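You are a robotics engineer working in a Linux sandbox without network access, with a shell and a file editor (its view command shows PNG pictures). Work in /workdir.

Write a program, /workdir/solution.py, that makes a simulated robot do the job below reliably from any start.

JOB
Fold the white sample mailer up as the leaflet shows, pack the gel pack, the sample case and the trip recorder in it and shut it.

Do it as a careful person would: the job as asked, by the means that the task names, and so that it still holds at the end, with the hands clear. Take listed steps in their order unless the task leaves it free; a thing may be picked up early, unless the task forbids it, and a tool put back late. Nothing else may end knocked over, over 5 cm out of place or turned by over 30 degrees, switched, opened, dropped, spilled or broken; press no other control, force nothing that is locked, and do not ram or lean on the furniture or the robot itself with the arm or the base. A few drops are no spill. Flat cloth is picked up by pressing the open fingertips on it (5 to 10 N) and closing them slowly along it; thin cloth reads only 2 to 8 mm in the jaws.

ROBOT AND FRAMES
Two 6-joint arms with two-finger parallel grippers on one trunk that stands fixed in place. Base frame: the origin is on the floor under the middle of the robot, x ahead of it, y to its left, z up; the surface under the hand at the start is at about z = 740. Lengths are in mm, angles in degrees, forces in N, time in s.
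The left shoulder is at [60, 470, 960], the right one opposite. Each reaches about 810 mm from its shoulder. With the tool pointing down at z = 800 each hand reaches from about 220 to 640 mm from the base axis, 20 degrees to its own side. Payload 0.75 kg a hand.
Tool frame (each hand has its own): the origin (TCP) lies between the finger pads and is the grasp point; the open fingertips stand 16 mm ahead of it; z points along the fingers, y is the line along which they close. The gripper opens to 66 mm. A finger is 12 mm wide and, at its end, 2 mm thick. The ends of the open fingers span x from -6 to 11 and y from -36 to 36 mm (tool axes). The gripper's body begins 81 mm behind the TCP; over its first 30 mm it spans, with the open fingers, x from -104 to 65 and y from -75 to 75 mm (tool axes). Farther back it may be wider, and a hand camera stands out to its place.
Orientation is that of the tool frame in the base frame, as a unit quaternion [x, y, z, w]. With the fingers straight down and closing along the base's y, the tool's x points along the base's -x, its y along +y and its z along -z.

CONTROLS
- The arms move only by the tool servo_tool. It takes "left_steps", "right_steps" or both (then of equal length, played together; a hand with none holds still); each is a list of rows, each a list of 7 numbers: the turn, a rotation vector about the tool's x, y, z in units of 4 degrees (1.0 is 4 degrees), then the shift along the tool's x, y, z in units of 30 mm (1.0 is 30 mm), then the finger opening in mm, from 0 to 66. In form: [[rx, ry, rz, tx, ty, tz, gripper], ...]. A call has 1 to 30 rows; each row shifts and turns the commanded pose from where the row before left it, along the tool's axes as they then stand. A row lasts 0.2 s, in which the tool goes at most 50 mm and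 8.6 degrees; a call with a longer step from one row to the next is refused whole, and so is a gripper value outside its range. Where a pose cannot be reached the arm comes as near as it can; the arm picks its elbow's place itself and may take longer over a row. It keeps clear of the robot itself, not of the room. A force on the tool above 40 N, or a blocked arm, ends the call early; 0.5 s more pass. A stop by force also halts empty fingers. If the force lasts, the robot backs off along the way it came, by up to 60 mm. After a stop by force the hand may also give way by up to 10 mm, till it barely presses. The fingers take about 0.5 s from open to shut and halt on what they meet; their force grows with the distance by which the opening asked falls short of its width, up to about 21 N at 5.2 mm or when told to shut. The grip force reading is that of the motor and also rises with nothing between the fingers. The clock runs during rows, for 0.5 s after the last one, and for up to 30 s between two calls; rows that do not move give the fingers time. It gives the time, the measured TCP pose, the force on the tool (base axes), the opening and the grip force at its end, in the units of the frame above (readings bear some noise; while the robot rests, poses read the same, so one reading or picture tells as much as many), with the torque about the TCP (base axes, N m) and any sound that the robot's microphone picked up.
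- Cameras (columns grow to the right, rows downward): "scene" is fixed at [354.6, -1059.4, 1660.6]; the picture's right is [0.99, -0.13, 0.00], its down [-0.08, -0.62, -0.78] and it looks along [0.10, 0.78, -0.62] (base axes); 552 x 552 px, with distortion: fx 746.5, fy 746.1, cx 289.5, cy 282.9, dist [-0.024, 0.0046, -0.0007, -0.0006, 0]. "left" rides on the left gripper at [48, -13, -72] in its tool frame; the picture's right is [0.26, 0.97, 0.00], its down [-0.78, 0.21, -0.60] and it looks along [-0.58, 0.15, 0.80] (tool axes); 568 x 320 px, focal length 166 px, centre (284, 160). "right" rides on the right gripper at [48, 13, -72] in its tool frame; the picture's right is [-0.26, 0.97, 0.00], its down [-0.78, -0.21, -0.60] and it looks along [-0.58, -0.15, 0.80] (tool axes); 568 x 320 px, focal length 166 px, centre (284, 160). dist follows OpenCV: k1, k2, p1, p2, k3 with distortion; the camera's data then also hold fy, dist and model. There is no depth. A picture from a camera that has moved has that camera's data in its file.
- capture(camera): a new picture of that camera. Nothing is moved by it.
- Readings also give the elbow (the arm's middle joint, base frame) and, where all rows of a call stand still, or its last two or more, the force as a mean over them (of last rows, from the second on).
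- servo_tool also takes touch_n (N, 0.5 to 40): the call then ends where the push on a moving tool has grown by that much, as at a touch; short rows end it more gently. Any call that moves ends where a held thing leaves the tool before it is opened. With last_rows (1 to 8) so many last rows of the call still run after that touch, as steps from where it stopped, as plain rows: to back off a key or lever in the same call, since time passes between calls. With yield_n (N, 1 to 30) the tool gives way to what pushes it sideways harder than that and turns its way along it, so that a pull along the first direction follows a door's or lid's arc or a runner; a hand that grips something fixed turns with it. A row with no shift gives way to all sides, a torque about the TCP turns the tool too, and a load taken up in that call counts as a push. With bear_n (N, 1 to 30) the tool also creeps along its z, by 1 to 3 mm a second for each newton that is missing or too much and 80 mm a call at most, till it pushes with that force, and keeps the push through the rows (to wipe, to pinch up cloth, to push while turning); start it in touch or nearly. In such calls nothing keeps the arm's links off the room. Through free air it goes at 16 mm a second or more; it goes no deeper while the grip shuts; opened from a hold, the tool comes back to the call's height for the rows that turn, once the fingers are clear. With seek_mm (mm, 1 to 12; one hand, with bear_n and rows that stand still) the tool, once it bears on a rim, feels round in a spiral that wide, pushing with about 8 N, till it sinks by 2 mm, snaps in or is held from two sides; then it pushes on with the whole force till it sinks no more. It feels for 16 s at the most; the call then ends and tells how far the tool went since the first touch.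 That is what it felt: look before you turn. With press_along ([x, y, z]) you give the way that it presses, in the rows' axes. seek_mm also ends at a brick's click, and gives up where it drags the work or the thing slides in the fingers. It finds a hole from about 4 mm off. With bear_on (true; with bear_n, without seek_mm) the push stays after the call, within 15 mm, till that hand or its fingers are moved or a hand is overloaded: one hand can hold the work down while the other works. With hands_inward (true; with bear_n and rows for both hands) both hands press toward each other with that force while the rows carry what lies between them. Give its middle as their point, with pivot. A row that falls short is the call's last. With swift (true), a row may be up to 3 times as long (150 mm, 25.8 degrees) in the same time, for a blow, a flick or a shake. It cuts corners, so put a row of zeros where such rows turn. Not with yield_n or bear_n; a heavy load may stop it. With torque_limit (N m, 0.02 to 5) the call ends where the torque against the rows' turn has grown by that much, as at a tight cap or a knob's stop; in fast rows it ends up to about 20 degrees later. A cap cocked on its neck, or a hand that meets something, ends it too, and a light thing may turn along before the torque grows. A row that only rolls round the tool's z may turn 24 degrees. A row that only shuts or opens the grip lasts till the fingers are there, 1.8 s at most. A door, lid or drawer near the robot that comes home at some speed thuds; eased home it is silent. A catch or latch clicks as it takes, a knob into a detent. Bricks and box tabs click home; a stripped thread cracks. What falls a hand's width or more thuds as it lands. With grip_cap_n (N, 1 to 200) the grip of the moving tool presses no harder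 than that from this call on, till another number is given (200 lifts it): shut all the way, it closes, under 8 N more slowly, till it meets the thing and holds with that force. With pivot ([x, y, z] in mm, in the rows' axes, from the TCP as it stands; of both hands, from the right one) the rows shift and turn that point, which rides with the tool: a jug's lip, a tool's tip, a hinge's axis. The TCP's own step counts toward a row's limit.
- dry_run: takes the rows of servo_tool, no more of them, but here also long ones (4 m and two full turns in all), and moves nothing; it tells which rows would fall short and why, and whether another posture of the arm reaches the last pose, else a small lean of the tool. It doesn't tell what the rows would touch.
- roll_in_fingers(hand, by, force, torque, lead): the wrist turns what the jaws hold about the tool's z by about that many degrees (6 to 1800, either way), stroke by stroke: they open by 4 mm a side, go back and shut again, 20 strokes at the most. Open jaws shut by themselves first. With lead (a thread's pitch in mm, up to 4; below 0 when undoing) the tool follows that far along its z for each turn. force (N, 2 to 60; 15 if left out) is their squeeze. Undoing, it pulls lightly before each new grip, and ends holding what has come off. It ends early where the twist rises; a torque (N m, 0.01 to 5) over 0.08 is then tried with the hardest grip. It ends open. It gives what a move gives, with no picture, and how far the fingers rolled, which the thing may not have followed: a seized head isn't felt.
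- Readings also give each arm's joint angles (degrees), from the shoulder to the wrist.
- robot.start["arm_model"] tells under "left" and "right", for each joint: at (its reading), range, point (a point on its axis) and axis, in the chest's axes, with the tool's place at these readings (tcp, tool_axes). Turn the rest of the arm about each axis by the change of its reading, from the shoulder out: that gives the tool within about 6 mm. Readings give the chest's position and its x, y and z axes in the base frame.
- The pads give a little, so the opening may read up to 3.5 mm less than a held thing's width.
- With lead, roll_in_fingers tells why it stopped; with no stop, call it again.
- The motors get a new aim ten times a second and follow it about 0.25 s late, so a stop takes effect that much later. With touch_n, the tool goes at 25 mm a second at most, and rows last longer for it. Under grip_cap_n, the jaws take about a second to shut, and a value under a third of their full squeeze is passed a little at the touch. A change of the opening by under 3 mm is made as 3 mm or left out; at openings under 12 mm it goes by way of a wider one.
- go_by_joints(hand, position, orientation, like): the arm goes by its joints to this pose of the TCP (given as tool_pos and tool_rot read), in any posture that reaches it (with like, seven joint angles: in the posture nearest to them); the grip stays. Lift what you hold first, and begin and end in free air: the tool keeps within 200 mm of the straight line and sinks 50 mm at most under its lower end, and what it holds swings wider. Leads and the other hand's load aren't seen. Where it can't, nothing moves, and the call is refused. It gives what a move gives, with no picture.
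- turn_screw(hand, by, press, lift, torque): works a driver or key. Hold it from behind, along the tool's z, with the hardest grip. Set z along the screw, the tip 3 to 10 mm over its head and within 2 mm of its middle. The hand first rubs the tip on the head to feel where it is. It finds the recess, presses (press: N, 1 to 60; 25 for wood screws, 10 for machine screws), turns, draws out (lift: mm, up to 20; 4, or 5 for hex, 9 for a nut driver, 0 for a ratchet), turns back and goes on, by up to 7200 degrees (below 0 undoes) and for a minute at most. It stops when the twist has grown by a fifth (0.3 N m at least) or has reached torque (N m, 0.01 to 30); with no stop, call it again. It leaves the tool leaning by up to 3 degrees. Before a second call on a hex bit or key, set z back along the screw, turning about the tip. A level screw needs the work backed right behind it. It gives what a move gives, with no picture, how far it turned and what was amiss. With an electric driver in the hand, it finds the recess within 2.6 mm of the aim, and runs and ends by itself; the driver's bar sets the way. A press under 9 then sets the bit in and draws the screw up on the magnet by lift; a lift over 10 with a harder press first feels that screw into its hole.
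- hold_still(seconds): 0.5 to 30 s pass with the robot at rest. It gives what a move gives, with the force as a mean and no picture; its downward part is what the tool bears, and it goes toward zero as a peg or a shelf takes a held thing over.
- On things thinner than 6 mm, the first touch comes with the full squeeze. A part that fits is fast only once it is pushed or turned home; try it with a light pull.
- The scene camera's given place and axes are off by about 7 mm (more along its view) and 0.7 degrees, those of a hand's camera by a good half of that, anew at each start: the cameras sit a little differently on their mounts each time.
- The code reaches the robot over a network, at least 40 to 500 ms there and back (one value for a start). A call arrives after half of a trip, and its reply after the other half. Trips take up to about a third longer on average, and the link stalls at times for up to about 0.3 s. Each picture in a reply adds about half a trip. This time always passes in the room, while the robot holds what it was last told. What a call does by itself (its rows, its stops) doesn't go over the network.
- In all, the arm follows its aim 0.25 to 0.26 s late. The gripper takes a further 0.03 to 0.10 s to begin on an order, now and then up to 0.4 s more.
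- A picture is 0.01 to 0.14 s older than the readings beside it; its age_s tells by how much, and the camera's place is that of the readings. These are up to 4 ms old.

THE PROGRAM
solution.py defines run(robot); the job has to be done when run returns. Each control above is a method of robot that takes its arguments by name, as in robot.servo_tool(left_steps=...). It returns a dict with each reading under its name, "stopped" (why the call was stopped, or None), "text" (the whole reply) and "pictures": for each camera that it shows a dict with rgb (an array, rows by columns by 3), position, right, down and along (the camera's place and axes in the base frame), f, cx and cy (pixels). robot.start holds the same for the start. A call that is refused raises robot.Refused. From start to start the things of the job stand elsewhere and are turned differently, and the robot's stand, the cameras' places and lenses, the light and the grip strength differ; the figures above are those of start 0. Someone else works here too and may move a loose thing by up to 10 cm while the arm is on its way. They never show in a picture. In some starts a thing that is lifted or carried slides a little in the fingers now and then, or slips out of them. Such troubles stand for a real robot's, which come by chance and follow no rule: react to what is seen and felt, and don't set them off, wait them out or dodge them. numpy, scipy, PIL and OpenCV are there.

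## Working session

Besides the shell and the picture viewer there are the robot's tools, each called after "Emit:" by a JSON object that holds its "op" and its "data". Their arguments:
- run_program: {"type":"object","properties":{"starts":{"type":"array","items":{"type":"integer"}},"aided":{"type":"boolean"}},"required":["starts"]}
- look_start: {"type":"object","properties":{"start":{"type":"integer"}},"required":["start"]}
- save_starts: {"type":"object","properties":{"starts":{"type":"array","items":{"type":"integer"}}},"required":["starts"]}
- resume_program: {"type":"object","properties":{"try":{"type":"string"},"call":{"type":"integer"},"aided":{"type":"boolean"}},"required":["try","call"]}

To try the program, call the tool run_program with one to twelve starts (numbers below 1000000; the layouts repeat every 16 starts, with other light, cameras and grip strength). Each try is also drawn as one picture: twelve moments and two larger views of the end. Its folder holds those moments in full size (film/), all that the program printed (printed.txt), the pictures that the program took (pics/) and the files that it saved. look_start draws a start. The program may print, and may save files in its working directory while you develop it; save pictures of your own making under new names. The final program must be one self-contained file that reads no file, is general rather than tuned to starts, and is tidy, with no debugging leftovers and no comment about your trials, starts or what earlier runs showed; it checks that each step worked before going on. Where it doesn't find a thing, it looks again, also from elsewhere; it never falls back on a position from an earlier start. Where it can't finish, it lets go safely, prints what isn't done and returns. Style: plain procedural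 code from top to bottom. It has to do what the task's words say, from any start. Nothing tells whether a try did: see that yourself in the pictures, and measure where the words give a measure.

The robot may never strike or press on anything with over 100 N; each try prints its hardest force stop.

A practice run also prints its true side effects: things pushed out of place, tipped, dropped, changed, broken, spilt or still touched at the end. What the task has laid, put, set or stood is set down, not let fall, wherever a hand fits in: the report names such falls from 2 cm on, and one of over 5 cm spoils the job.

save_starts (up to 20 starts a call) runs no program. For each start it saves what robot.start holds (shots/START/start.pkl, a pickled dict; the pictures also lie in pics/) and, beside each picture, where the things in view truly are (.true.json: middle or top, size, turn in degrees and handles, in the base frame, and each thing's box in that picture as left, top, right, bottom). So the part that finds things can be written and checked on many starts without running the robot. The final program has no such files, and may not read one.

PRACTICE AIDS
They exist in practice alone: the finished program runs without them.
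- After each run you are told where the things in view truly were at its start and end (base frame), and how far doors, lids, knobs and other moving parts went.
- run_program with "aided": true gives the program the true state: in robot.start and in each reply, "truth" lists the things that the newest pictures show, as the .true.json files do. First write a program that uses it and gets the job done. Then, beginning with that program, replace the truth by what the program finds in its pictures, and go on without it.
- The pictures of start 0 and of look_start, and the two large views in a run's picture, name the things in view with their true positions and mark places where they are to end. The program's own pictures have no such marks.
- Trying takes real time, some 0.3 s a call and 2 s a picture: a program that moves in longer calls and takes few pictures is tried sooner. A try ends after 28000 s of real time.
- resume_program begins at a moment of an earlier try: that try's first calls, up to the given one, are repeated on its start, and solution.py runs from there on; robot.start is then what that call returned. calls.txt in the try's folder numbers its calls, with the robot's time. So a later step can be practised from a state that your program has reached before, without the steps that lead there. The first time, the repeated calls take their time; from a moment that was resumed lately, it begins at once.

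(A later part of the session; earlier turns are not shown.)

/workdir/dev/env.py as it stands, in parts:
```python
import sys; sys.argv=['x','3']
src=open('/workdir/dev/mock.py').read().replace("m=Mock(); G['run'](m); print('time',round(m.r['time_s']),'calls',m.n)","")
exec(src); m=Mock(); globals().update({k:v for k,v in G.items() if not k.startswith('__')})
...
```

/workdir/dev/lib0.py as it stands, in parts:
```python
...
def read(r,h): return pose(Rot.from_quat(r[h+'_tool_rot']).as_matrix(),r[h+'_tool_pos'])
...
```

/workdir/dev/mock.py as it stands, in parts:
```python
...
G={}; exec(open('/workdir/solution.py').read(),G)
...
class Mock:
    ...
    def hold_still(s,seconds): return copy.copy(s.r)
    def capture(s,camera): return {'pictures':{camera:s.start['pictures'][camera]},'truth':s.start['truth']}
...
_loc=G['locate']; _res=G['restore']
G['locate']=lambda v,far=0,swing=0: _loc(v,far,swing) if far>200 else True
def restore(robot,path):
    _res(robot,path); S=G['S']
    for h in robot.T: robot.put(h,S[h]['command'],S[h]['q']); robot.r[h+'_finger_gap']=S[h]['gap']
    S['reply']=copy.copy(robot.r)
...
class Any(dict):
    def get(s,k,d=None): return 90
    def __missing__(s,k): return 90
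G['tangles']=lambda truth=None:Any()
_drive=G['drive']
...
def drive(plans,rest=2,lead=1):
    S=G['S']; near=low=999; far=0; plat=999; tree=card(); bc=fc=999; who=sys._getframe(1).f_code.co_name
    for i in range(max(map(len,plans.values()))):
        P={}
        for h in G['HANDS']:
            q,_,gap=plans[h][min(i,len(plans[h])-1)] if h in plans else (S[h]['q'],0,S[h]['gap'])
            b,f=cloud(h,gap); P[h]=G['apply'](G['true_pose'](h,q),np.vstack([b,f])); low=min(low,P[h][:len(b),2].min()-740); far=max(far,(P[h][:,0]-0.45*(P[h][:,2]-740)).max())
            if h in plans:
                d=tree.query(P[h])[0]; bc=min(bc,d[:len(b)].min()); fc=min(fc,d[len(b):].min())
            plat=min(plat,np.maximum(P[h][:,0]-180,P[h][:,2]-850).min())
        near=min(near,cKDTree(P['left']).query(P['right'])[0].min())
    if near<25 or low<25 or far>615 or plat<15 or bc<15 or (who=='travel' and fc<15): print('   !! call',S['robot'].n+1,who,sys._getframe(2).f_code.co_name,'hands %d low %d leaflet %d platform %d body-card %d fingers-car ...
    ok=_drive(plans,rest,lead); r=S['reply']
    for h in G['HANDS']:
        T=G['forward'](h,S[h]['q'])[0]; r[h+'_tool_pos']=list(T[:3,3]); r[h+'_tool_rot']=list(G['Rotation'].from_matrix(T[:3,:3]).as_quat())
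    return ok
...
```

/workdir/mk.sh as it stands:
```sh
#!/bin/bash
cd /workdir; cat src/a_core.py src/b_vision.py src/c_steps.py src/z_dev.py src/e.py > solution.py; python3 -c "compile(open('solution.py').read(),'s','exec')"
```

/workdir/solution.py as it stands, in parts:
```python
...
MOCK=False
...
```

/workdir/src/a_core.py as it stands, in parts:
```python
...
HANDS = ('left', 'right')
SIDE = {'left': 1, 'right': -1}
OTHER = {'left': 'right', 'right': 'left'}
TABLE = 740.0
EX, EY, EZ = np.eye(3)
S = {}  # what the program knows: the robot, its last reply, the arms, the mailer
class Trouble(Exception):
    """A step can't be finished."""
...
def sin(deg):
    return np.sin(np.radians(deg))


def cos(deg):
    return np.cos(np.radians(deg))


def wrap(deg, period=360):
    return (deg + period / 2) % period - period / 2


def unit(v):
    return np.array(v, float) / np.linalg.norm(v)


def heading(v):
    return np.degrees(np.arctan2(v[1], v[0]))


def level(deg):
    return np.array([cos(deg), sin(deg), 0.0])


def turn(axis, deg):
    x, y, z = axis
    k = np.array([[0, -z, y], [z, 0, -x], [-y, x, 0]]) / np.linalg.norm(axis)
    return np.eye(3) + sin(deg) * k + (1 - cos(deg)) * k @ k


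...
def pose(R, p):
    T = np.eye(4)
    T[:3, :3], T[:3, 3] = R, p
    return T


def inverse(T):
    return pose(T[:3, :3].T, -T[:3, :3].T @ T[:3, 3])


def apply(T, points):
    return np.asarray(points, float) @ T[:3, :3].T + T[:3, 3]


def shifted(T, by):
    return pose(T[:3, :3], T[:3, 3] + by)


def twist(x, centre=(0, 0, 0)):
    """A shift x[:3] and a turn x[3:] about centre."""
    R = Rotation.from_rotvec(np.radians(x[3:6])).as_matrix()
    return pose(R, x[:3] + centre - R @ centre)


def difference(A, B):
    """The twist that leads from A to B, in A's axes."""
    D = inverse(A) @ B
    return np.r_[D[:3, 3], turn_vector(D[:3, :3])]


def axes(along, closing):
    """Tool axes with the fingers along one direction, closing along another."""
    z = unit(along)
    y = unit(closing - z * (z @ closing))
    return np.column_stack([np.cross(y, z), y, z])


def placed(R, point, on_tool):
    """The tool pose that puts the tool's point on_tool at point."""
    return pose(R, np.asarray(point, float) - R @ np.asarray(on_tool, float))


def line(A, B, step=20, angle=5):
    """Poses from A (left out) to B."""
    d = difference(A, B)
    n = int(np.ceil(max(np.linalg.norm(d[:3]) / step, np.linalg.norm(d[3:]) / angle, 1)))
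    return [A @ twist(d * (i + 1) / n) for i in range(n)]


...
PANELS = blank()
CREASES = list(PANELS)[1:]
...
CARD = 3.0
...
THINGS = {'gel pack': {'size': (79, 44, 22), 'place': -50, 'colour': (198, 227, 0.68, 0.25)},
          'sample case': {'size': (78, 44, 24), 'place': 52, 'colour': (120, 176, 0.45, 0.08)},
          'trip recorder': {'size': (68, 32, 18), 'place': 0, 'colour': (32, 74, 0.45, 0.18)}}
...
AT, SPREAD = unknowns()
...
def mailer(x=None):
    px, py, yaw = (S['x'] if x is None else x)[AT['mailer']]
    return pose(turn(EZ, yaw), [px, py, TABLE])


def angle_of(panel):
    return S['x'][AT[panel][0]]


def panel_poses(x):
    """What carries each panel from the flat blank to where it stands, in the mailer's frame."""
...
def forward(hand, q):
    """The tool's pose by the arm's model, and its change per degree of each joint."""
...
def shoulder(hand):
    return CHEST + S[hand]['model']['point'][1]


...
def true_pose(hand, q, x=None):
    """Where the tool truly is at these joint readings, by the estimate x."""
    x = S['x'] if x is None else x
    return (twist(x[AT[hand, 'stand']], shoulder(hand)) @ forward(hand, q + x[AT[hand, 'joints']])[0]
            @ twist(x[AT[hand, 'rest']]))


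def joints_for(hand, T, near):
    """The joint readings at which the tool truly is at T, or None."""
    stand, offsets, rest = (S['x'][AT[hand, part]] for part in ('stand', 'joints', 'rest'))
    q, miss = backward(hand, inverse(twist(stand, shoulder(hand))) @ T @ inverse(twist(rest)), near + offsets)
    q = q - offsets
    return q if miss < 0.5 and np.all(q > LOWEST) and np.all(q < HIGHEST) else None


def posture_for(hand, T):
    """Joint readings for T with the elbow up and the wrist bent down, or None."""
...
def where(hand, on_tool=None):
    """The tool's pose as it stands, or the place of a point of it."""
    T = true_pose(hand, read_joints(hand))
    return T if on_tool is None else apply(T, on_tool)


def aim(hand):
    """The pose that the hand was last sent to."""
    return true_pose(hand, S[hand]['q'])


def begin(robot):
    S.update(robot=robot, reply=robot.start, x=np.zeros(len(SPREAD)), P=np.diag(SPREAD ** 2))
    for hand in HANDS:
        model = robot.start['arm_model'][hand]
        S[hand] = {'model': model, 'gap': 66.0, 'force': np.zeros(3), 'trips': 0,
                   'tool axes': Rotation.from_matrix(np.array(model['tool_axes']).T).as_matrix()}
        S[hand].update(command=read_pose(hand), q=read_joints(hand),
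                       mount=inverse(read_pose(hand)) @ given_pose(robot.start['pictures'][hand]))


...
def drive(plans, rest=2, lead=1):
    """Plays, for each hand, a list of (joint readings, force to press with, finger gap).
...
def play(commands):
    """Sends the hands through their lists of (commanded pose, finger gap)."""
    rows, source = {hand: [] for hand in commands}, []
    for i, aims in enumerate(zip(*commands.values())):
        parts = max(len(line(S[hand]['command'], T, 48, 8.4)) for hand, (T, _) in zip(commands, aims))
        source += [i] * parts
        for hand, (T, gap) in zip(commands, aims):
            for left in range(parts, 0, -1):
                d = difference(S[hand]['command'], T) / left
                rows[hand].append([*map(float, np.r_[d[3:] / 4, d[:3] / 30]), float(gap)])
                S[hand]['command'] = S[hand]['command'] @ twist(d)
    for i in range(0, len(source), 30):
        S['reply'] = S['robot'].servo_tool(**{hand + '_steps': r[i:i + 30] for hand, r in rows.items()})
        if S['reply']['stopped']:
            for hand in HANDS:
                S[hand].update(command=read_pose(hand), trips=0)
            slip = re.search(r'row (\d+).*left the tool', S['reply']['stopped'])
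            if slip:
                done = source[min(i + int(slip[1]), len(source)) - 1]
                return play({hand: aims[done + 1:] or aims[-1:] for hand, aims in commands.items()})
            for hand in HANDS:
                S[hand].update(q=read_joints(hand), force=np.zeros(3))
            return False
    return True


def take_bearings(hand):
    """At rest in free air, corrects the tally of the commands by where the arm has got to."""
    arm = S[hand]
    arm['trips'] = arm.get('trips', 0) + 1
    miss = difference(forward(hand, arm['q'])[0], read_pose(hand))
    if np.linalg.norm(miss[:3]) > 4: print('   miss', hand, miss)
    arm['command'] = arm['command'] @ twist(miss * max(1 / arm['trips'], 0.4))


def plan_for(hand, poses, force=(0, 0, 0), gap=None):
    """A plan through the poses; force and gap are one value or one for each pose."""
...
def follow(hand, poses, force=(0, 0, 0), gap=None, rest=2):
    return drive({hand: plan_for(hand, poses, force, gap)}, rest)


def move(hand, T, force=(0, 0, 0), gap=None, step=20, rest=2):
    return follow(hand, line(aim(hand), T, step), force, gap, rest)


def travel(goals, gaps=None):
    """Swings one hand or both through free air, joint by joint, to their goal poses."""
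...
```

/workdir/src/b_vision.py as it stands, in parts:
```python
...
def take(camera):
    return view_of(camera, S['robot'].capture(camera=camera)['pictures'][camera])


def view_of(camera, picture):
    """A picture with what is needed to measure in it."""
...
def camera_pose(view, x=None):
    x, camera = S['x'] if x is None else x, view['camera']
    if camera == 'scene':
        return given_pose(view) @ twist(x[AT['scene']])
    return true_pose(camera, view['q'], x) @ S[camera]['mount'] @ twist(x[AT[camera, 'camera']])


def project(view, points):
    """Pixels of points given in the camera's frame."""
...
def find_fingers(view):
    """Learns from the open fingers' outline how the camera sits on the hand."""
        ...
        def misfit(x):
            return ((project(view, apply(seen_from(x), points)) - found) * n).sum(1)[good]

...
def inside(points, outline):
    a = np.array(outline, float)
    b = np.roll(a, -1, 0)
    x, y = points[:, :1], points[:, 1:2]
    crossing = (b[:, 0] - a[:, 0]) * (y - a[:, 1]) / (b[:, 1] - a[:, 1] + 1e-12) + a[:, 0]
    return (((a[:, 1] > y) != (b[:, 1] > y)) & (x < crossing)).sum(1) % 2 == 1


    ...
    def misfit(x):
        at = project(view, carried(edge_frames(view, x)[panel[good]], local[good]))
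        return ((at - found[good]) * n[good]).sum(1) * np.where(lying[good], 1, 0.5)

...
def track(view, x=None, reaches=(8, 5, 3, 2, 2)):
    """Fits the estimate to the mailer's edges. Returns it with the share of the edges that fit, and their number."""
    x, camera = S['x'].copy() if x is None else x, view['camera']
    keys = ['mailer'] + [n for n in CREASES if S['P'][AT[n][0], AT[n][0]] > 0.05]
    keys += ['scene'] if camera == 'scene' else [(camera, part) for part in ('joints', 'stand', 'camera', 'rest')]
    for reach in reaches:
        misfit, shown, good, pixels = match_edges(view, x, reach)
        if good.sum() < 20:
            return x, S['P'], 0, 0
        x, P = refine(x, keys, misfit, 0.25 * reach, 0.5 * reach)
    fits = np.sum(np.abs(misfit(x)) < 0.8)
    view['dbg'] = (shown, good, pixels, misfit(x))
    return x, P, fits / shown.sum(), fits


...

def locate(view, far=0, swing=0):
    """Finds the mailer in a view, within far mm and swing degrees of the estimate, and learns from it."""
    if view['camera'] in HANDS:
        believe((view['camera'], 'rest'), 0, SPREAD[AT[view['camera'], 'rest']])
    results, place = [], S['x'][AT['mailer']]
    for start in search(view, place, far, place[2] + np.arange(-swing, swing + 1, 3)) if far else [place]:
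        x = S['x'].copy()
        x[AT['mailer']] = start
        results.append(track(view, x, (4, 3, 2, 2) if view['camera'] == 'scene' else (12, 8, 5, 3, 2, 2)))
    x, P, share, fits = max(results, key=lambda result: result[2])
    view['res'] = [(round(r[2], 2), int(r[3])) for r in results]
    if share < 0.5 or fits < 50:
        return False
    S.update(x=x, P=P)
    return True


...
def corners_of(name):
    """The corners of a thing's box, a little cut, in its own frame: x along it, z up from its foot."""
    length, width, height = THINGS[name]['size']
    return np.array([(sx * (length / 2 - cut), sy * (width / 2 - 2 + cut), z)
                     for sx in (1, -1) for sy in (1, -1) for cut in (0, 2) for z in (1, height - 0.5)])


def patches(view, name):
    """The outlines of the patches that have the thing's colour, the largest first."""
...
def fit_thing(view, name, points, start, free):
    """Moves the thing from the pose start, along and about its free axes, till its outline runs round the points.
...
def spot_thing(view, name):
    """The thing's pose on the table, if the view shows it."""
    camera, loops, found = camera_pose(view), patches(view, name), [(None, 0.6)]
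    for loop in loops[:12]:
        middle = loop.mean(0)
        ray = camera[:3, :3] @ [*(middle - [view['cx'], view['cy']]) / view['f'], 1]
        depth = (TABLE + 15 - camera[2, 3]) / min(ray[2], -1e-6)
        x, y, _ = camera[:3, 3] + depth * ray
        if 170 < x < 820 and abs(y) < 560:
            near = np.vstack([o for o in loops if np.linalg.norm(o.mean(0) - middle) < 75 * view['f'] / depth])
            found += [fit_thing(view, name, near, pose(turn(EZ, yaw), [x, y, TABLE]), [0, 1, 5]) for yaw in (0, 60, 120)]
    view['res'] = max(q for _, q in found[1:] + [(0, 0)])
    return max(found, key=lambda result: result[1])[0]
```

```bash
cd /workdir; cp -r src dev/src_056; cat > src/c_steps.py <<'E'


# ---------------------------------------------------------------- looking

TIP = np.array([4, 0, 16.0])        # between the fingertips, in the tool's frame
MIDDLE = np.array([0, 44, 0.0])     # of the flat blank


def pointing(hand, target, distance, tilt, swing=0, roll=0):
    """A pose that points at target, leaning away from the hand's own shoulder."""
    way = heading(target - shoulder(hand)) + SIDE[hand] * swing
    along = level(way) * sin(tilt) - EZ * cos(tilt)
    return pose(axes(along, level(way + 90)) @ turn(EZ, SIDE[hand] * roll), target - along * distance)


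def viewing(hand, target, back, up, swing=0):
    """A pose in which the hand hangs short of target, so that its camera sees it beyond the fingers."""
    way = heading(target - shoulder(hand)) + SIDE[hand] * swing
    back = min(back, np.linalg.norm((target - shoulder(hand))[:2]) - 230)
    return pose(axes(-EZ, level(way + 90)), [*(target - back * level(way))[:2], TABLE + up])


def park(*hands):
    travel({hand: pointing(hand, np.array([400, SIDE[hand] * 250, TABLE]), 200, 25, -10, -90) for hand in hands},
           {hand: 66 for hand in hands})


def unsettle(mm, degrees):
    """Allows for the mailer having shifted by so much."""
    at = AT['mailer']
    S['P'][at, at] += np.square([mm, mm, degrees])


def calibrate():
    """Finds the blank, and learns from pictures of it where the hands truly are."""
    pictures = S['robot'].start['pictures']
    for hand in HANDS:
        find_fingers(view_of(hand, pictures[hand]))
    believe('mailer', [400, 0, 0], SPREAD[AT['mailer']])
    found = locate(view_of('scene', pictures['scene']), 210, 180)
    park(*HANDS)
    if not (found or locate(take('scene'), 210, 180)):
        survey('left')
        park('left')
    for hand in HANDS:
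        far = 45
        for nearer, *stance in ((0, 220, 25, 0, 0), (60, 130, 10, 0, -70), (50, 120, 45, -40, -90), (60, 120, 20, 20, 60)):
            middle = apply(mailer(), MIDDLE)
            T = pointing(hand, middle + nearer * level(heading(shoulder(hand) - middle)), *stance)
            if posture_for(hand, T) is not None:
                travel({hand: T})
                view = take(hand)
                if locate(view, far, 9) or locate_afresh(view):
                    far = 0
        park(hand)


def locate_afresh(view, panels=()):
    """Finds the mailer in a view wherever it may have got to."""
    known = S['P'].copy()
    unsettle(100, 40)
    if locate(view, 60, 24, panels) or locate(view, 180, 180, panels):
        return True
    S['P'] = known
    return False


def survey(hand, *panels, target=MIDDLE, up=130):
    """Looks where the mailer lies and how these of its panels stand, from elsewhere if need be."""
    unsettle(3, 1.5)
    for back, higher, swing in ((180, 0, 0), (200, 60, -25), (200, 90, 20)):
        travel({hand: viewing(hand, apply(mailer(), target), back, up + higher, swing)}, {hand: 66})
        view = take(hand)
        if locate(view, panels=panels) or locate_afresh(view, panels):
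            return
    if not locate_afresh(take('scene'), panels):
        raise Trouble('the mailer is not to be seen')


# ---------------------------------------------------------------- holding and sliding the mailer

def pressing(hand, point):
    """The pose in which the shut fingertips touch point, leaning toward their own shoulder."""
    tilt = np.interp(np.linalg.norm((point - shoulder(hand))[:2]), [520, 600, 670, 720], [25, 30, 34, 45])
    R = pointing(hand, point, 0, tilt, -10, -90)[:3, :3]
    return placed(R, point, TIP + 2 * np.sign(-R[2, 1]) * EY)


def press_down(goals, newtons):
    """Brings the shut fingertips over their goals, sets them down and presses."""
    travel({hand: shifted(T, 70 * EZ) for hand, T in goals.items()}, {hand: 0 for hand in goals})
    heights, forces = [52, 34, 18, 8, 4, 1, 0, 0, 0], newtons * np.array([0, 0, 0, 0, 0, 0.1, 0.4, 0.7, 1])
    drive({hand: plan_for(hand, [shifted(T, z * EZ) for z in heights], np.outer(-forces, EZ))
           for hand, T in goals.items()})


def let_up(*hands, by=80):
    """Eases off what the hands press with and lifts them straight up."""
    heights = np.r_[0, 0, 3, np.arange(10, by, 20), by]
    drive({hand: plan_for(hand, [shifted(where(hand), z * EZ) for z in heights],
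                          np.outer(np.arange(len(heights)) == 0, S[hand]['force'] / 2)) for hand in hands})


def dragging(hand, track, newtons):
    """Plans the way of fingertips that press on something and draw it along a track."""
    pull = [newtons / 2 * unit(b - a) for a, b in zip(track, track[1:])] + [np.zeros(3)]
    return plan_for(hand, [pressing(hand, p) for p in [*track[1:], track[-1]]], np.array(pull) - newtons * EZ)


def slide_stroke(shift, swing):
    """With a fingertip of each hand on the flat blank, shifts its middle and turns it about that."""
    B = mailer()
    middle = apply(B, MIDDLE) + CARD * EZ
    shares = np.linspace(0, 1, int(max(np.linalg.norm(shift) / 10, abs(swing) / 5, 3)) + 1)
    tracks = {hand: np.array([middle + shift * s + 88 * level(90 * SIDE[hand] + swing * (s - 0.5)) for s in shares])
              for hand in HANDS}
    press_down({hand: pressing(hand, track[0]) for hand, track in tracks.items()}, 6)
    before = [where(hand, TIP) for hand in HANDS]
    drive({hand: dragging(hand, track, 6) for hand, track in tracks.items()})
    after = [where(hand, TIP) for hand in HANDS]
    let_up(*HANDS, by=120)
    R = turn(EZ, heading(after[0] - after[1]) - heading(before[0] - before[1]))
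    moved = placed(R, np.mean(after, 0), np.mean(before, 0)) @ B
    believe('mailer', [*moved[:2, 3], heading(moved[:3, 0])], [30, 30, 15])


def way_to(goal):
    """The shift of the mailer's middle and the turn that bring it to goal."""
    return apply(goal, MIDDLE) - apply(mailer(), MIDDLE), wrap(heading(goal[:3, 0]) - heading(mailer()[:3, 0]))


def lay_blank(goal):
    """Slides and turns the flat blank until it lies at goal."""
    for _ in range(9):
        survey('left')
        shift, swing = way_to(goal)
        if np.linalg.norm(shift) < 12 and abs(swing) < 6:
            return
        park(*HANDS)
        slide_stroke(shift, 0 if np.linalg.norm(shift) > 70 else swing / np.ceil(abs(swing) / 70))
        park('right')
    raise Trouble('the blank does not slide to where it can be folded')


# ---------------------------------------------------------------- one hand holds, the other works

def hold(hand, spot):
    """Presses the mailer to the table at this spot of it."""
    S['hold'] = 20
    press_down({hand: pressing(hand, apply(mailer(), [*spot, CARD]))}, S['hold'])
    sh(hand, TIP, 'hold')  #D


def hold_and_look(hand, spot, target):
    """The other hand holds the mailer at spot; this one looks at target, where it is going to work."""
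    other = OTHER[hand]
    for _ in range(3):
        park(hand)
        hold(other, spot)
        survey(hand, target=target)
        if np.linalg.norm(where(other, TIP) - apply(mailer(), [*spot, CARD])) < 12:
            return
        let_up(other)
    raise Trouble('the mailer does not keep still')


def wait(seconds):
    S['reply'] = S['robot'].hold_still(seconds=seconds)


def braced(hand, plan, rest=2, lead=1, share=0.8):
    """Plays one hand's plan while the other one bears against it."""
    other = OTHER[hand]
    forces = [-share * force * [1, 1, 0] - S['hold'] * EZ for _, force, _ in plan]
    return drive({hand: plan, other: [(S[other]['q'], force, S[other]['gap']) for force in forces]}, rest, lead)


def work(hand, poses, forces=(0, 0, 0), gap=None, rest=2):
    return braced(hand, plan_for(hand, poses, forces, gap), rest)


# ---------------------------------------------------------------- folding a lying panel

SPREAD_GAP = 28
CREASE_TORQUE = 260     # N mm


def crease_frame(panel, along=0):
    """A frame on the panel's crease, so far along it: x points out over the flat panel, z up. And the panel's width."""
    _, point, axis, outline = PANELS[panel]
    out = np.array([-axis[1], axis[0], 0.0])
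    origin = np.array([*point, CARD / 2]) + along * np.abs([*axis, 0])
    width = max((np.array([*p, 0]) - origin) @ out for p in outline)
    return mailer() @ pose(np.column_stack([out, np.cross(EZ, out), EZ]), origin), width


def folding(hand, C, u, z, lean, gap=SPREAD_GAP):
    """The pose in which the lower fingertip's inner edge lies u out from the crease and z over it."""
    R = C[:3, :3] @ axes([-cos(lean), 0, -sin(lean)], SIDE[hand] * np.array([sin(lean), 0, -cos(lean)]))
    return placed(R, apply(C, [u, 0, z]), lower_tip(R, gap))


def lower_tip(R, gap=SPREAD_GAP):
    return TIP - np.sign(R[2, 1]) * gap / 2 * EY


def touch_edge(hand, C, width, under, push, lean):
    """Sets the fingertip on the table and swings it, by the waist alone, against the panel's edge."""
    out, T = C[:3, 0], folding(hand, C, width - under, -1.5, lean)
    q = plan_for(hand, line(aim(hand), T))[-1][0]
    sweep = forward(hand, q)[1][:3, 0]
    sweep, waist = sweep / (sweep @ -out), np.eye(6)[0] / (sweep @ -out)
    landing = true_pose(hand, q - waist * (under + 3.5))
    way = line(aim(hand), shifted(landing, 16 * EZ)) + [shifted(landing, z * EZ) for z in (9, 4, 1, 0, 0, 0)]
    work(hand, way, np.outer([0] * (len(way) - 1) + [-2], EZ), SPREAD_GAP)
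    u, _, z = apply(inverse(C), where(hand, lower_tip(T)))
    q, short = joints_for(hand, shifted(landing, max(z + 1.5, 0) * EZ), S[hand]['q']), u - width + under
    plan = [(q + waist * short * a, 6 * b * unit(sweep) - EZ, SPREAD_GAP) for a, b in ((0.5, 0), (1, 0.3), (1, 1))]
    plan += [(q + waist * short, -out * push * b - 0.3 * push * EZ, SPREAD_GAP) for b in (0.6, 0.8, 1)]
    braced(hand, plan, rest=0, lead=0)
    sh(hand, lower_tip(T), 'push', C)  #D


def break_crease(hand, C, width, angle=25):
    """Swings the panel's edge up by friction, far enough for a finger to fit under it afterward."""
    out, lift = C[:3, 0], CREASE_TORQUE / width
    push = max(1.5 * lift + 1, 7)
    touch_edge(hand, C, width, 1, push, 74)
    up, on = EZ * cos(angle / 2) - out * sin(angle / 2), lower_tip(aim(hand))
    start, force = where(hand, on), lift * up - push * (out * cos(angle / 2) + EZ * sin(angle / 2))
    rise = short = width * sin(angle)
    for _ in range(4):
        shares = np.linspace(0, 1, int(short / width * 15) + 2)
        work(hand, [shifted(aim(hand), short * k * up) for k in shares],
             [S[hand]['force'] + min(2 * k, 1) * (force - S[hand]['force']) for k in shares], rest=0)
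        sh(hand, on, 'lift', C)  #D
        short = rise - (where(hand, on) - start) @ up
        if short < 0.08 * width or S['reply'][hand + '_grip_force'] < 1.5:
            break
    T = where(hand)
    work(hand, [shifted(T, d * out - z * up) for d, z in ((0, 0), (0, 4), (5, 4), (10, 4), (16, 4))],
         np.outer([0.6, 0.2, 0, 0, 0], force))


def fold_over(hand, C, width, start, end, dwell=0):
    """Gets the fingertip under the panel's edge and carries the panel over its crease."""
    out = C[:3, 0]
    angles = np.r_[2, 6, np.linspace(11, end, int(end / 7.5))]
    radii = width - np.interp(angles + start, [0, 40], [4, 9])
    torques = 0.75 * CREASE_TORQUE * np.clip((angles + 20 - start) / 32, 0, 1)
    poses = [folding(hand, C, r * cos(a) + 1.5 * sin(a), r * sin(a) - 1.5 * cos(a), 50) for a, r in zip(angles, radii)]
    forces = np.array([torque / r * (EZ * cos(a) - out * sin(a))
                       - np.interp(a + 3 * start, [10, 50], [160 / width, 0]) * (out * cos(a) + EZ * sin(a))
                       for a, r, torque in zip(angles, radii, torques)])
    if start < 15:
        touch_edge(hand, C, width, 4, 7, 50)
    else:
        work(hand, line(aim(hand), folding(hand, C, width + 8, 4, 50), 12))
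    for part in (slice(0, 7), slice(7, None)):
        work(hand, poses[part], forces[part], rest=0)
        sh(hand, lower_tip(poses[0]), 'arc%d' % angles[part][-1], C)  #D
    force = forces[-1]
    for _ in range(5):
        u, _, z = apply(inverse(C), where(hand, lower_tip(poses[0])))
        short = np.radians(wrap(end - heading([u, z]))) * radii[-1] - 2.8
        if short < 0.7 or np.linalg.norm(force) > 20:
            break
        force = force + min(1.5 * short, 5) * unit(force)
        work(hand, poses[-1:], force, rest=0)
        sh(hand, lower_tip(poses[0]), 'more%.1f' % short, C)  #D
    if dwell:
        wait(dwell)
        sh(hand, lower_tip(poses[0]), 'held', C)  #D
    low = level(end / 2 - 8)[:2]
    back = [T for T, a in zip(poses, angles) if a > end / 2 - 8][::-2]
    spots = low * (width - 9), low * (width + 2), low * (width + 15), low * (width + 15) + 20
    back += [folding(hand, C, *spot, 50) for spot in spots]
    work(hand, poses[-1:] + back, np.outer(np.arange(len(back) + 1) == 0, force / 2))
    sh(hand, tag='off')  #D


def fold_panel(hand, panel, along, spot, end, rest, least, children=()):
    """Bends a lying panel as far as end, so that it springs back to about rest and no less than least."""
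    target = apply(inverse(mailer()) @ crease_frame(panel, along)[0], [0, 0, 0])
    hold_and_look(hand, spot, target)
    for _ in range(4):
        (C, width), start = crease_frame(panel, along), angle_of(panel)
        travel({hand: folding(hand, C, width + 10, 70, 74)}, {hand: SPREAD_GAP})
        if start < 15:
            break_crease(hand, C, width)
        fold_over(hand, C, width, start, end, 6)
        believe(panel, rest, 30)
        survey(hand, panel, *children, target=target)
        if angle_of(panel) > least:
            return let_up(OTHER[hand])
        end += 4 * (angle_of(panel) > rest - 25)
    raise Trouble(f'the {panel} does not stay folded')


# ---------------------------------------------------------------- folding an ear

def strain(hand, poses):
    """How far the wrist rolls from its middle on the way through the poses."""
    q, worst = posture_for(hand, poses[0]), 0
    for T in poses:
        q = None if q is None else joints_for(hand, T, q)
        worst = max(worst, 999 if q is None else abs(q[5]))
    return worst


def twist_ear(hand, ear, end):
    """Takes the ear of a standing side from above and turns it round to the inside."""
    side, (_, y), _, outline = PANELS[ear]
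    T = mailer() @ panel_poses(S['x'])[side]
    s, e = np.sign(PANELS[side][1][0]), np.sign(y)
    hinge, ahead, inward, up = apply(T, [s * (91.5 + 23), y, CARD / 2]), e * T[:3, 1], T[:3, 2], s * T[:3, 0]
    radius, start = max(abs(p[1] - y) for p in outline) - 11, angle_of(ear)

    def sweep(angles, sign):
        ways = [ahead * cos(a) + inward * sin(a) for a in angles]
        return [placed(axes(-up, sign * np.cross(up, way)), hinge + radius * way, TIP) for way in ways]

    there, back = np.linspace(start, end, int((end - start) / 7.5) + 2), np.linspace(end, 82, 9)
    sign = min((1, -1), key=lambda sign: strain(hand, sweep(there[::2], sign)))
    there, back = sweep(there, sign), sweep(back, sign)
    travel({hand: shifted(there[0], 50 * up)}, {hand: 28})
    work(hand, line(aim(hand), there[0], 12))
    work(hand, there[:1], gap=0)
    sh(hand, TIP, 'gripped %.1f' % S['reply'][hand + '_finger_gap'])  #D
    work(hand, there[1:])
    wait(6)
    sh(hand, TIP, 'ear')  #D
    work(hand, back)
    work(hand, [shifted(back[-1], z * up) for z in (0, 0, 0, 10, 30, 50)], gap=20)
    sh(hand, TIP, 'off')  #D


def fold_ear(hand, ear, spot):
    side, (_, y), _, _ = PANELS[ear]
    target, end = [PANELS[side][1][0], y, 0], 146
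    hold_and_look(hand, spot, target)
    for _ in range(3):
        twist_ear(hand, ear, end)
        believe(ear, 82, 30)
        survey(hand, ear, target=target)
        if angle_of(ear) > 68:
            return let_up(OTHER[hand])
        end += 8 * (angle_of(ear) > 40)
    raise Trouble(f'the {ear} does not stay folded')


# ---------------------------------------------------------------- moving the half-folded mailer

def carry_by_side(hand, side, goal):
    """Takes a standing side from above, and sets the mailer down at goal."""
    s, T = np.sign(PANELS[side][1][0]), panel_poses(S['x'])[side]
    up, B, (shift, swing) = s * T[:3, 0], mailer(), way_to(goal)
    shares = np.linspace(0, 1, int(max(abs(swing) / 5, np.linalg.norm(shift) / 12, 2)) + 1)
    places = [placed(turn(EZ, swing * k) @ B[:3, :3], apply(B, MIDDLE) + shift * k, MIDDLE) for k in shares]
    grips = [placed(axes(-up, sign * T[:3, 2]), apply(T, [s * (91.5 + 15), 10, CARD / 2]), TIP) for sign in (1, -1)]
    grip = min(grips, key=lambda G: strain(hand, [P @ G for P in places]))
    travel({hand: shifted(B @ grip, 55 * B[:3, :3] @ up)}, {hand: 28})
    move(hand, B @ grip, step=12)
    follow(hand, [B @ grip], gap=0)
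    sh(hand, TIP, 'grip')  #D
    follow(hand, [shifted(P @ grip, 2 * EZ) for P in places] + [goal @ grip])
    sh(hand, TIP, 'carried')  #D
    moved = where(hand) @ inverse(grip)
    follow(hand, [shifted(goal @ grip, z * goal[:3, :3] @ up) for z in (0, 0, 0, 10, 30, 55, 80)], gap=24)
    believe('mailer', [*moved[:2, 3], heading(moved[:3, 0])], [6, 6, 4])


def bring_to(goal):
    """Carries the mailer by its left side until it lies at goal."""
    park('right')
    for _ in range(4):
        survey('left')
        shift, swing = way_to(goal)
        if np.linalg.norm(shift) < 14 and abs(swing) < 6:
            return
        carry_by_side('left', 'left side', goal)
    raise Trouble('the mailer does not get to where it can be folded')


# ---------------------------------------------------------------- rolling the front wall

FRONT = ('front wall', 'wall top', 'inner wall')


def between(keys, step):
    """Rows that lead through the keys in even steps."""
    keys = np.array(keys, float)
    marks = np.r_[0, np.cumsum(np.maximum(np.abs(np.diff(keys, axis=0)).sum(1) / step, 1))]
    return np.array([np.interp(np.linspace(0, marks[-1], int(marks[-1]) + 1), marks, column) for column in keys.T]).T


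def on_inner_wall(front, top, inner):
    """A spot on the inner wall's outside, near its edge: so far out from the front wall's crease and so far over it."""
    angle = front + top + inner
    return (43 * level(front) + 7 * level(front + top) + 27.4 * level(angle) + 2.5 * level(angle - 90))[:2]


def rolling(hand, C, spot, lean, gap):
    """The pose in which the far finger's tip is at spot, out from a crease and over it."""
    R = folding(hand, C, 0, 0, lean)[:3, :3]
    return placed(R, apply(C, [spot[0], 0, spot[1]]), TIP - np.sign(R[:, 1] @ C[:3, 0]) * (gap / 2 + 1) * EY)


def raise_front(hand):
    """Bends the front wall up, together with the panels that hang on it."""
    for _ in range(3):
        C, start = crease_frame('front wall')[0], angle_of('front wall')
        if start > 32:
            return
        travel({hand: folding(hand, C, 100, 70, 74)}, {hand: SPREAD_GAP})
        if start < 15:
            break_crease(hand, C, 89.4, 38)
        fold_over(hand, C, 89.4, start, 88)
        believe('front wall', 45, 30)
        survey(hand, *FRONT, target=[0, -57, 0])
    raise Trouble('the front wall does not come up')


def curl_front(hand, C):
    """Raises the front wall against the sides and lays the inner wall over the ears."""
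    poses, forces, gaps = [], [], []
    for front, top, inner in between([[25, 1, 1], [88, 7, 3], [90, 14, 12], [90, 88, 10]], 7):
        angle, push = front + top + inner, np.interp(front + top, [40, 95, 104], [0, 3.3, 8])
        gaps.append(np.interp(angle, [100, 150], [0, 44]))
        poses.append(rolling(hand, C, on_inner_wall(front, top, inner), 54, gaps[-1]))
        forces.append(push * (cos(angle) * EZ - sin(angle) * C[:3, 0]))
    travel({hand: shifted(poses[0], 35 * C[:3, 0] + 50 * EZ)}, {hand: 0})
    work(hand, line(aim(hand), shifted(poses[0], 30 * C[:3, 0] + 10 * EZ)))
    work(hand, line(aim(hand), poses[0], 8))
    for i in range(0, len(poses), 4):
        work(hand, poses[i:i + 4], forces[i:i + 4], gaps[i:i + 4], rest=0)
        sh(hand, TIP, 'curl')  #D


def turn_inner_wall_down(hand, C):
    """The far finger turns the inner wall down while the near one backs the front wall."""
    poses, forces, gaps = [], [], []
    for front, top, inner, lean in between([[90, 88, 10, 54], [90, 90, 10, 98], [90, 90, 52, 98]], 7):
        spot = on_inner_wall(front, top, inner)
        gaps.append(np.interp(lean, [60, 90], [44, 1 - spot[0]]))
        poses.append(rolling(hand, C, spot, lean, gaps[-1]))
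        forces.append(3 * cos(front + top + inner) * EZ)
    for i in range(0, len(poses), 7):
        follow(hand, poses[i:i + 7], forces[i:i + 7], gaps[i:i + 7])
        sh(hand, TIP, 'tuck %.1f' % S['reply'][hand + '_finger_gap'])  #D


def squeeze_inner_wall(hand, C):
    """Pinches the inner wall against the front wall. Returns whether the two came together."""
    for _ in range(3):
        follow(hand, [rolling(hand, C, (-24, z), 98, 25) for z in (20, 18, 16)], -8 * EZ, 25)
        sh(hand, TIP, 'press %.1f' % S['reply'][hand + '_finger_gap'])  #D
        follow(hand, [rolling(hand, C, (-24, 19), 98, 25)] * 2)
        follow(hand, [rolling(hand, C, (1 - gap, 19), 98, gap) for gap in (22, 19, 16, 12, 12)], gap=[20, 15, 8, 0, 0])
        sh(hand, TIP, 'pinch %.1f' % S['reply'][hand + '_finger_gap'])  #D
        if S['reply'][hand + '_finger_gap'] < 12:
            break
        follow(hand, [rolling(hand, C, (-24, 22), 98, 25)] * 3, gap=25)
    for lean, down in ((94, 0), (90, 0), (95, 8), (100, 8)):
        follow(hand, line(aim(hand), rolling(hand, C, (-9, 19), lean, 10), 5, 2), -down * EZ)
        sh(hand, TIP, 'rock%d %.1f' % (lean, S['reply'][hand + '_finger_gap']))  #D
    together = S['reply'][hand + '_finger_gap'] < 12
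    for gap in (9, 12, 15, 20, 30):
        follow(hand, [aim(hand)] * 3, -0.7 * max(20 - gap, 0) * EZ, gap)
    follow(hand, [shifted(aim(hand), z * EZ) for z in (10, 30, 50, 70)])
    sh(hand, TIP, 'off')  #D
    return together


def press_tabs_home(hand):
    """Presses on the rolled wall until both tabs have clicked into their slots."""
    for along in (0, 45, -45):
        T = rolling(hand, crease_frame('front wall', along)[0], (-7, 45), 90, 0)
        press_down({hand: T}, 10)
        follow(hand, [T] * 4, np.outer([-15, -20, -25, -25], EZ))
        sh(hand, TIP, 'tabs')  #D
        let_up(hand)
        if S['clicks'] >= 2:
            return


def roll_front(hand):
    other = OTHER[hand]
    hold_and_look(hand, (0, 30), [0, -57, 0])
    raise_front(hand)
    mark('front')  #D
    C, S['clicks'] = crease_frame('front wall')[0], 0
    curl_front(hand, C)
    out_of_box = ((0, 0), (0, 0), (5, 0), (20, 10), (40, 25), (60, 50), (70, 80))
    follow(other, [shifted(where(other), z * EZ - d * C[:3, 0]) for z, d in out_of_box])
    hold(other, (0, 120))
    turn_inner_wall_down(hand, C)
    mark('down')  #D
    squeeze_inner_wall(hand, C)
    for panel in FRONT:
        believe(panel, 88, 4)
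    for panel in CREASES:
        if panel.endswith(('side', 'front ear')):
            believe(panel, 88, 2)
    survey(hand, *FRONT, target=[0, -57, 0])
    if angle_of('front wall') < 72:
        raise Trouble('the front wall does not stay rolled')
    press_tabs_home(hand)
    if S['clicks'] < 2:
        raise Trouble('the tabs do not click home')
    for panel in FRONT:
        believe(panel, 89.5, 0.1)
    let_up(other)


# ---------------------------------------------------------------- the back wall and the lid

def poking(hand, C, spot, lean):
    """The pose in which the shut fingertips are at spot, out from a crease and over it."""
    return placed(folding(hand, C, 0, 0, lean)[:3, :3], apply(C, [spot[0], 0, spot[1]]), TIP)


def on_lid(back, lid, along):
    """A spot on the lid's outside: so far out from the back wall's crease and so far over it."""
    return (43 * level(back) + along * level(back + lid) + 2.5 * level(back + lid - 90))[:2]


def pinch_front_wall(hand):
    T, S['hold'] = poking(hand, crease_frame('front wall')[0], (-3.5, 24), 90), 4
    travel({hand: shifted(T, 60 * EZ)}, {hand: 34})
    follow(hand, line(aim(hand), T, 15))
    follow(hand, [T] * 3, gap=0)
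    sh(hand, TIP, 'pinch %.1f' % S['reply'][hand + '_finger_gap'])  #D


def let_go(hand, gap=30):
    follow(hand, [where(hand)] * 4, gap=gap)
    follow(hand, [shifted(aim(hand), -d * aim(hand)[:3, 2]) for d in (10, 30, 50, 70)])


def lift_lid(hand, end=50):
    """Takes the lid by its near wing and lifts it off the table."""
    T, C = mailer() @ panel_poses(S['x'])['left wing'], crease_frame('back wall')[0]
    along, spot = T[:3, 0] * cos(35) - T[:3, 1] * sin(35), apply(T, [-87 - 16, 150, CARD / 2])
    grips = [placed(axes(along, sign * T[:3, 2]), spot, TIP) for sign in (1, -1)]

    def raised(grip, a):
        return twist(np.r_[0, 0, 0, -a * C[:3, 1]], C[:3, 3]) @ grip

    grip = min(grips, key=lambda G: strain(hand, [raised(G, a) for a in range(0, end, 8)]))
    travel({hand: shifted(grip, -55 * grip[:3, 2])}, {hand: 26})
    move(hand, grip, step=12)
    follow(hand, [grip], gap=0)
    sh(hand, TIP, 'grip')  #D
    angles = np.linspace(0, end, 10)
    work(hand, [raised(grip, a) for a in angles], [2.5 * (EZ * cos(a) - C[:3, 0] * sin(a)) for a in angles], rest=12)
    sh(hand, TIP, 'raised')  #D
    work(hand, [raised(grip, a) for a in np.linspace(end, end / 2, 5)])
    T = aim(hand)
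    follow(hand, [shifted(T, -d * T[:3, 2]) for d in (0, 0, 0, 10, 30, 55)], gap=24)
    sh(hand, TIP, 'off')  #D


def get_behind_lid(hand, back, lid, along, lean, gap):
    C = crease_frame('back wall')[0]
    T = rolling(hand, C, on_lid(back, lid, along), lean, gap)
    behind = shifted(T, 60 * C[:3, 0])
    travel({hand: shifted(behind, 30 * EZ)}, {hand: gap})
    follow(hand, line(aim(hand), behind) + line(behind, T, 10))
    sh(hand, TIP, 'behind')  #D


def push_lid(hand, keys, newtons):
    """Leads the far fingertip along on the lid. Keys: back wall, lid, the spot's place, lean, gap."""
    C, rows = crease_frame('back wall')[0], between(keys, 7)
    forces = [f * (cos(back + lid) * EZ - sin(back + lid) * C[:3, 0])
              for (back, lid), f in zip(rows[:, :2], np.linspace(*newtons, len(rows)))]
    work(hand, [rolling(hand, C, on_lid(*row[:3]), *row[3:]) for row in rows], forces, rows[:, 4], rest=0)
    sh(hand, TIP, 'lid %d %d' % tuple(rows[-1, :2]))  #D


def raise_back(hand):
    """Stands the back wall and the lid up, while the other hand grips the front wall."""
    other = OTHER[hand]
    park(hand)
    survey(other, target=[0, -57, 0])
    pinch_front_wall(other)
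    for _ in range(3):
        survey(hand, target=[0, 120, 0], up=170)
        if angle_of('back wall') + angle_of('lid') < 12:
            lift_lid(hand)
        get_behind_lid(hand, 7, 0, 97, 48, 0)
        push_lid(hand, [[7, 0, 97, 48, 0], [50, 6, 90, 45, 0], [90, 10, 90, 45, 0]], (0, 2.5))
        wait(6)
        push_lid(hand, [[90, 10, 90, 45, 0], [45, 0, 92, 45, 0]], (0, 0))
        move(hand, shifted(aim(hand), 60 * mailer()[:3, 1]))
        believe('back wall', 47, 30)
        believe('lid', 5, 5)
        survey(hand, 'back wall', target=[0, 80, 0], up=190)
        if angle_of('back wall') > 33:
            park(hand)
            return let_go(other)
    raise Trouble('the back wall does not come up')


def lower_lid(hand, other, gap=62):
    """One open hand tips the lid over while a fingertip of the other one holds the front wall down."""
    Y, back, lid, S['hold'] = mailer()[:3, 1], angle_of('back wall'), angle_of('lid'), 20
    T = rolling(other, crease_frame('front wall')[0], (-5.5, 45.5), 38, 14)
    travel({other: shifted(T, 50 * EZ - 20 * Y)}, {other: 14})
    follow(other, [shifted(T, z * EZ) for z in (35, 20, 10, 5, 2, 0, 0, 0)], np.outer([0, 0, 0, 0, 2, 8, 14, 20], -EZ))
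    sh(other, TIP, 'claw')  #D
    keys = [[back - 4, lid - 5, 53, 42, gap], [88, max(lid, 10), 53, 42, gap], [90, max(lid, 30), 53, 42, gap],
            [90, 52, 53, 45, gap]]
    get_behind_lid(hand, *keys[0])
    for i, newtons in enumerate(((1, 2.5), (2.5, 4), (4, 4))):
        push_lid(hand, keys[i:i + 2], newtons)
    way = [shifted(where(other), z * EZ - d * Y) for z, d in ((0, 0), (0, 0), (3, 2), (5, 12), (8, 25), (12, 40))]
    drive({hand: [(S[hand]['q'], -5 * EZ, gap)], other: plan_for(other, way, np.outer([-8, 0, 0, 0, 0, 0], EZ))})
    sh(hand, TIP, 'alone')  #D


def tuck_flap(hand, other):
    """A finger of the other hand bends the flap in and guides it past the front wall, like a shoehorn."""
    Y, front, back, gap = mailer()[:3, 1], crease_frame('front wall')[0], crease_frame('back wall')[0], S[hand]['gap']

    def lowering(lid, lean, force):
        poses = [rolling(hand, back, on_lid(90, a, 53), b, gap) for a, b in zip(np.linspace(*lid, 5), np.linspace(*lean, 5))]
        return plan_for(hand, poses, force)

    def horn(u, z):
        return rolling(other, front, (u, z), 60, 12)

    drive({hand: lowering((52, 66), (45, 54), -5 * EZ), other: plan_for(other, line(aim(other), horn(30, 49), 10), gap=12)})
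    sh(other, TIP, 'ready')  #D
    S['hold'] = 5
    for places, z, push, down in (((24, 18, 12), 49, 1, 0), ((8, 4), 49, 3, 0), ((0, -3), 49, 4, 0),
                                  ((-3, -3), 45.5, 4, 2), ((-6, -9, -10, -10), 45, 9, 2)):
        braced(other, plan_for(other, [horn(u, z) for u in places], push * Y - down * EZ), rest=0, share=1)
        sh(other, TIP, 'horn')  #D
    for lid in ((66, 71), (71, 77)):
        drive({hand: lowering(lid, (54, 54), -9 * Y - 7 * EZ)}, rest=0)
        sh(hand, TIP, 'press')  #D
    way = [shifted(where(other), z * EZ - d * Y) for z, d in ((0, 0), (2, 2), (4, 10), (6, 25), (12, 40))]
    drive({hand: [(S[hand]['q'], -6 * EZ, gap)], other: plan_for(other, way)})
    sh(hand, TIP, 'captured')  #D
    drive({hand: lowering((77, 91), (54, 60), -8 * EZ)})
    sh(hand, TIP, 'shut')  #D
    wait(5)
    let_up(hand)
    let_up(other)


def shut(hand):
    other = OTHER[hand]
    for _ in range(3):
        park(hand)
        survey(other, target=[0, 0, 0], up=170)
        lower_lid(hand, other)
        tuck_flap(hand, other)
        park(*HANDS)
        for panel, angle in (('back wall', 88), ('lid', 93), ('flap', 86)):
            believe(panel, angle, 3)
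        unsettle(8, 3)
        survey(other, 'back wall', 'lid', target=[0, 0, 0], up=170)
        if angle_of('back wall') + angle_of('lid') > 173:
            return park(other)
    raise Trouble('the lid does not stay shut')


# ---------------------------------------------------------------- moving the things

def hand_for(point):
    return 'left' if point[1] > 0 else 'right'


def find_thing(name):
    """Looks for a thing where it was last seen, then all over the table. Returns its pose."""
    places = [(450, 300), (600, 280), (420, 450), (330, 280), (430, 60)]
    targets = [np.array([x, SIDE[hand] * y, TABLE]) for x, y in places for hand in HANDS]
    if name not in S['things']:
        S['things'][name] = spot_thing(take('scene'), name)
    if S['things'][name] is not None:
        targets.insert(0, S['things'][name][:3, 3])
    for target in targets:
        hand = hand_for(target)
        park(OTHER[hand])
        travel({hand: viewing(hand, target, 130, 190)}, {hand: 66})
        place = spot_thing(take(hand), name)
        if place is not None:
            S['things'][name] = place
            return place
    raise Trouble(f'the {name} is not to be seen')


def reaches(hand, T):
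    """Whether the hand comes to T and over it, with some room to spare."""
    away = 8 * level(heading(T[:3, 3] - shoulder(hand)))
    return strain(hand, [shifted(T, 60 * EZ + away), shifted(T, away)]) < 160


def choose_grip(hand, name, place, goal, suits):
    """A grip across the thing's width, in its own frame, and the goal pose that goes with it; or None."""
    height = THINGS[name]['size'][2]
    for tilt in (0, 10, -10, 18, -18):
        for flip in (0, 180):
            grip = placed(turn(EZ, flip) @ turn(EY, tilt) @ axes(-EZ, EY), [0, 0, max(height - 13, 7)], TIP)
            for end in (goal, goal @ pose(turn(EZ, 180), 0)):
                if suits(end @ grip) and reaches(hand, place @ grip) and reaches(hand, end @ grip):
                    return grip, end
    return None


def draw_nearer(hand, name, place):
    """Presses on the near end of a thing that lies too far off, and draws it toward the shoulder."""
    length, _, height = THINGS[name]['size']
    ends = apply(place, [[s * (length / 2 - 11), 0, height] for s in (1, -1)])
    start = min(ends, key=lambda p: np.linalg.norm(p - shoulder(hand)))
    track = start + np.outer(np.linspace(0, 80, 9), level(heading(shoulder(hand) - start)))
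    press_down({hand: pressing(hand, start)}, 4)
    sh(hand, TIP, 'on thing', np.eye(4))  #D
    drive({hand: dragging(hand, track, 4)})
    sh(hand, TIP, 'drawn', np.eye(4))  #D
    let_up(hand)
    S['things'][name] = shifted(place, track[-1] - start)


def holds(hand, name):
    return abs(S['reply'][hand + '_finger_gap'] + 1.5 - THINGS[name]['size'][1]) < 5


def pick(hand, name, T):
    """Checks from above that the thing still lies at the grip T, then takes it. Returns whether it is held."""
    place = S['things'][name]
    travel({hand: shifted(T, 60 * EZ)}, {hand: 66})
    seen = spot_thing(take(hand), name)
    if seen is None:
        return False
    S['things'][name] = seen = seen @ pose(turn(EZ, 180 * (seen[:3, 0] @ place[:3, 0] < 0)), 0)
    shift, swing = np.linalg.norm(difference(place, seen).reshape(2, 3), axis=1)
    T = seen @ inverse(place) @ T
    if shift > 20 or swing > 20 or posture_for(hand, T) is None:
        return False
    follow(hand, line(aim(hand), shifted(T, 35 * EZ), 14) + line(shifted(T, 35 * EZ), T, 12))
    sh(hand, TIP, 'down', seen)  #D
    follow(hand, [T] * 2, gap=0)
    sh(hand, TIP, 'picked %.1f' % S['reply'][hand + '_finger_gap'], seen)  #D
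    if holds(hand, name):
        follow(hand, [shifted(T, z * EZ) for z in (5, 15, 30)])
    if not holds(hand, name):
        let_go(hand, 66)
    return holds(hand, name)


def grip_as_seen(hand, name, grip):
    """The grip as it is now, after whatever the thing has slid in the fingers."""
    view = take(hand)
    tool = true_pose(hand, view['q'])
    place, corners = tool @ inverse(grip), corners_of(name)
    outline = project(view, apply(inverse(camera_pose(view)) @ place, corners))
    loops = [loop for loop in patches(view, name) if np.all((loop.mean(0) > outline.min(0)) & (loop.mean(0) < outline.max(0)))]
    if loops:
        seen, agreement = fit_thing(view, name, np.vstack(loops), place, [0, 2, 4])
        dbg('in hand', difference(place, seen), round(agreement, 2))  #D
        if agreement > 0.5:
            return inverse(seen) @ tool
    return grip


def put(hand, name, T):
    """Sets the held thing down at the grip T and lets go of it."""
    follow(hand, line(aim(hand), shifted(T, 8 * EZ), 14) + [shifted(T, z * EZ) for z in (4, 1, 0)])
    follow(hand, [T], -2 * EZ)
    sh(hand, TIP, 'put')  #D
    follow(hand, [T] * 3, gap=THINGS[name]['size'][1] + 6)
    follow(hand, [shifted(T, -d * T[:3, 2]) for d in (5, 15, 30, 50, 70)])


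def set_aside(name):
    """Lays the thing near its hand's shoulder, clear of the room that the folding takes."""
    for _ in range(8):
        place = find_thing(name)
        hand, others = hand_for(place[:3, 3]), [T for n, T in S['things'].items() if n != name and T is not None]
        spots = [np.array([x, SIDE[hand] * 445, TABLE]) for x in (380, 480, 575)]
        spots = [p for p in spots if all(np.linalg.norm(p - T[:3, 3]) > 90 for T in others)] or spots
        goal = pose(turn(EZ, 90), min(spots, key=lambda p: np.linalg.norm(p - place[:3, 3])))
        if np.linalg.norm(goal[:3, 3] - place[:3, 3]) < 30:
            return
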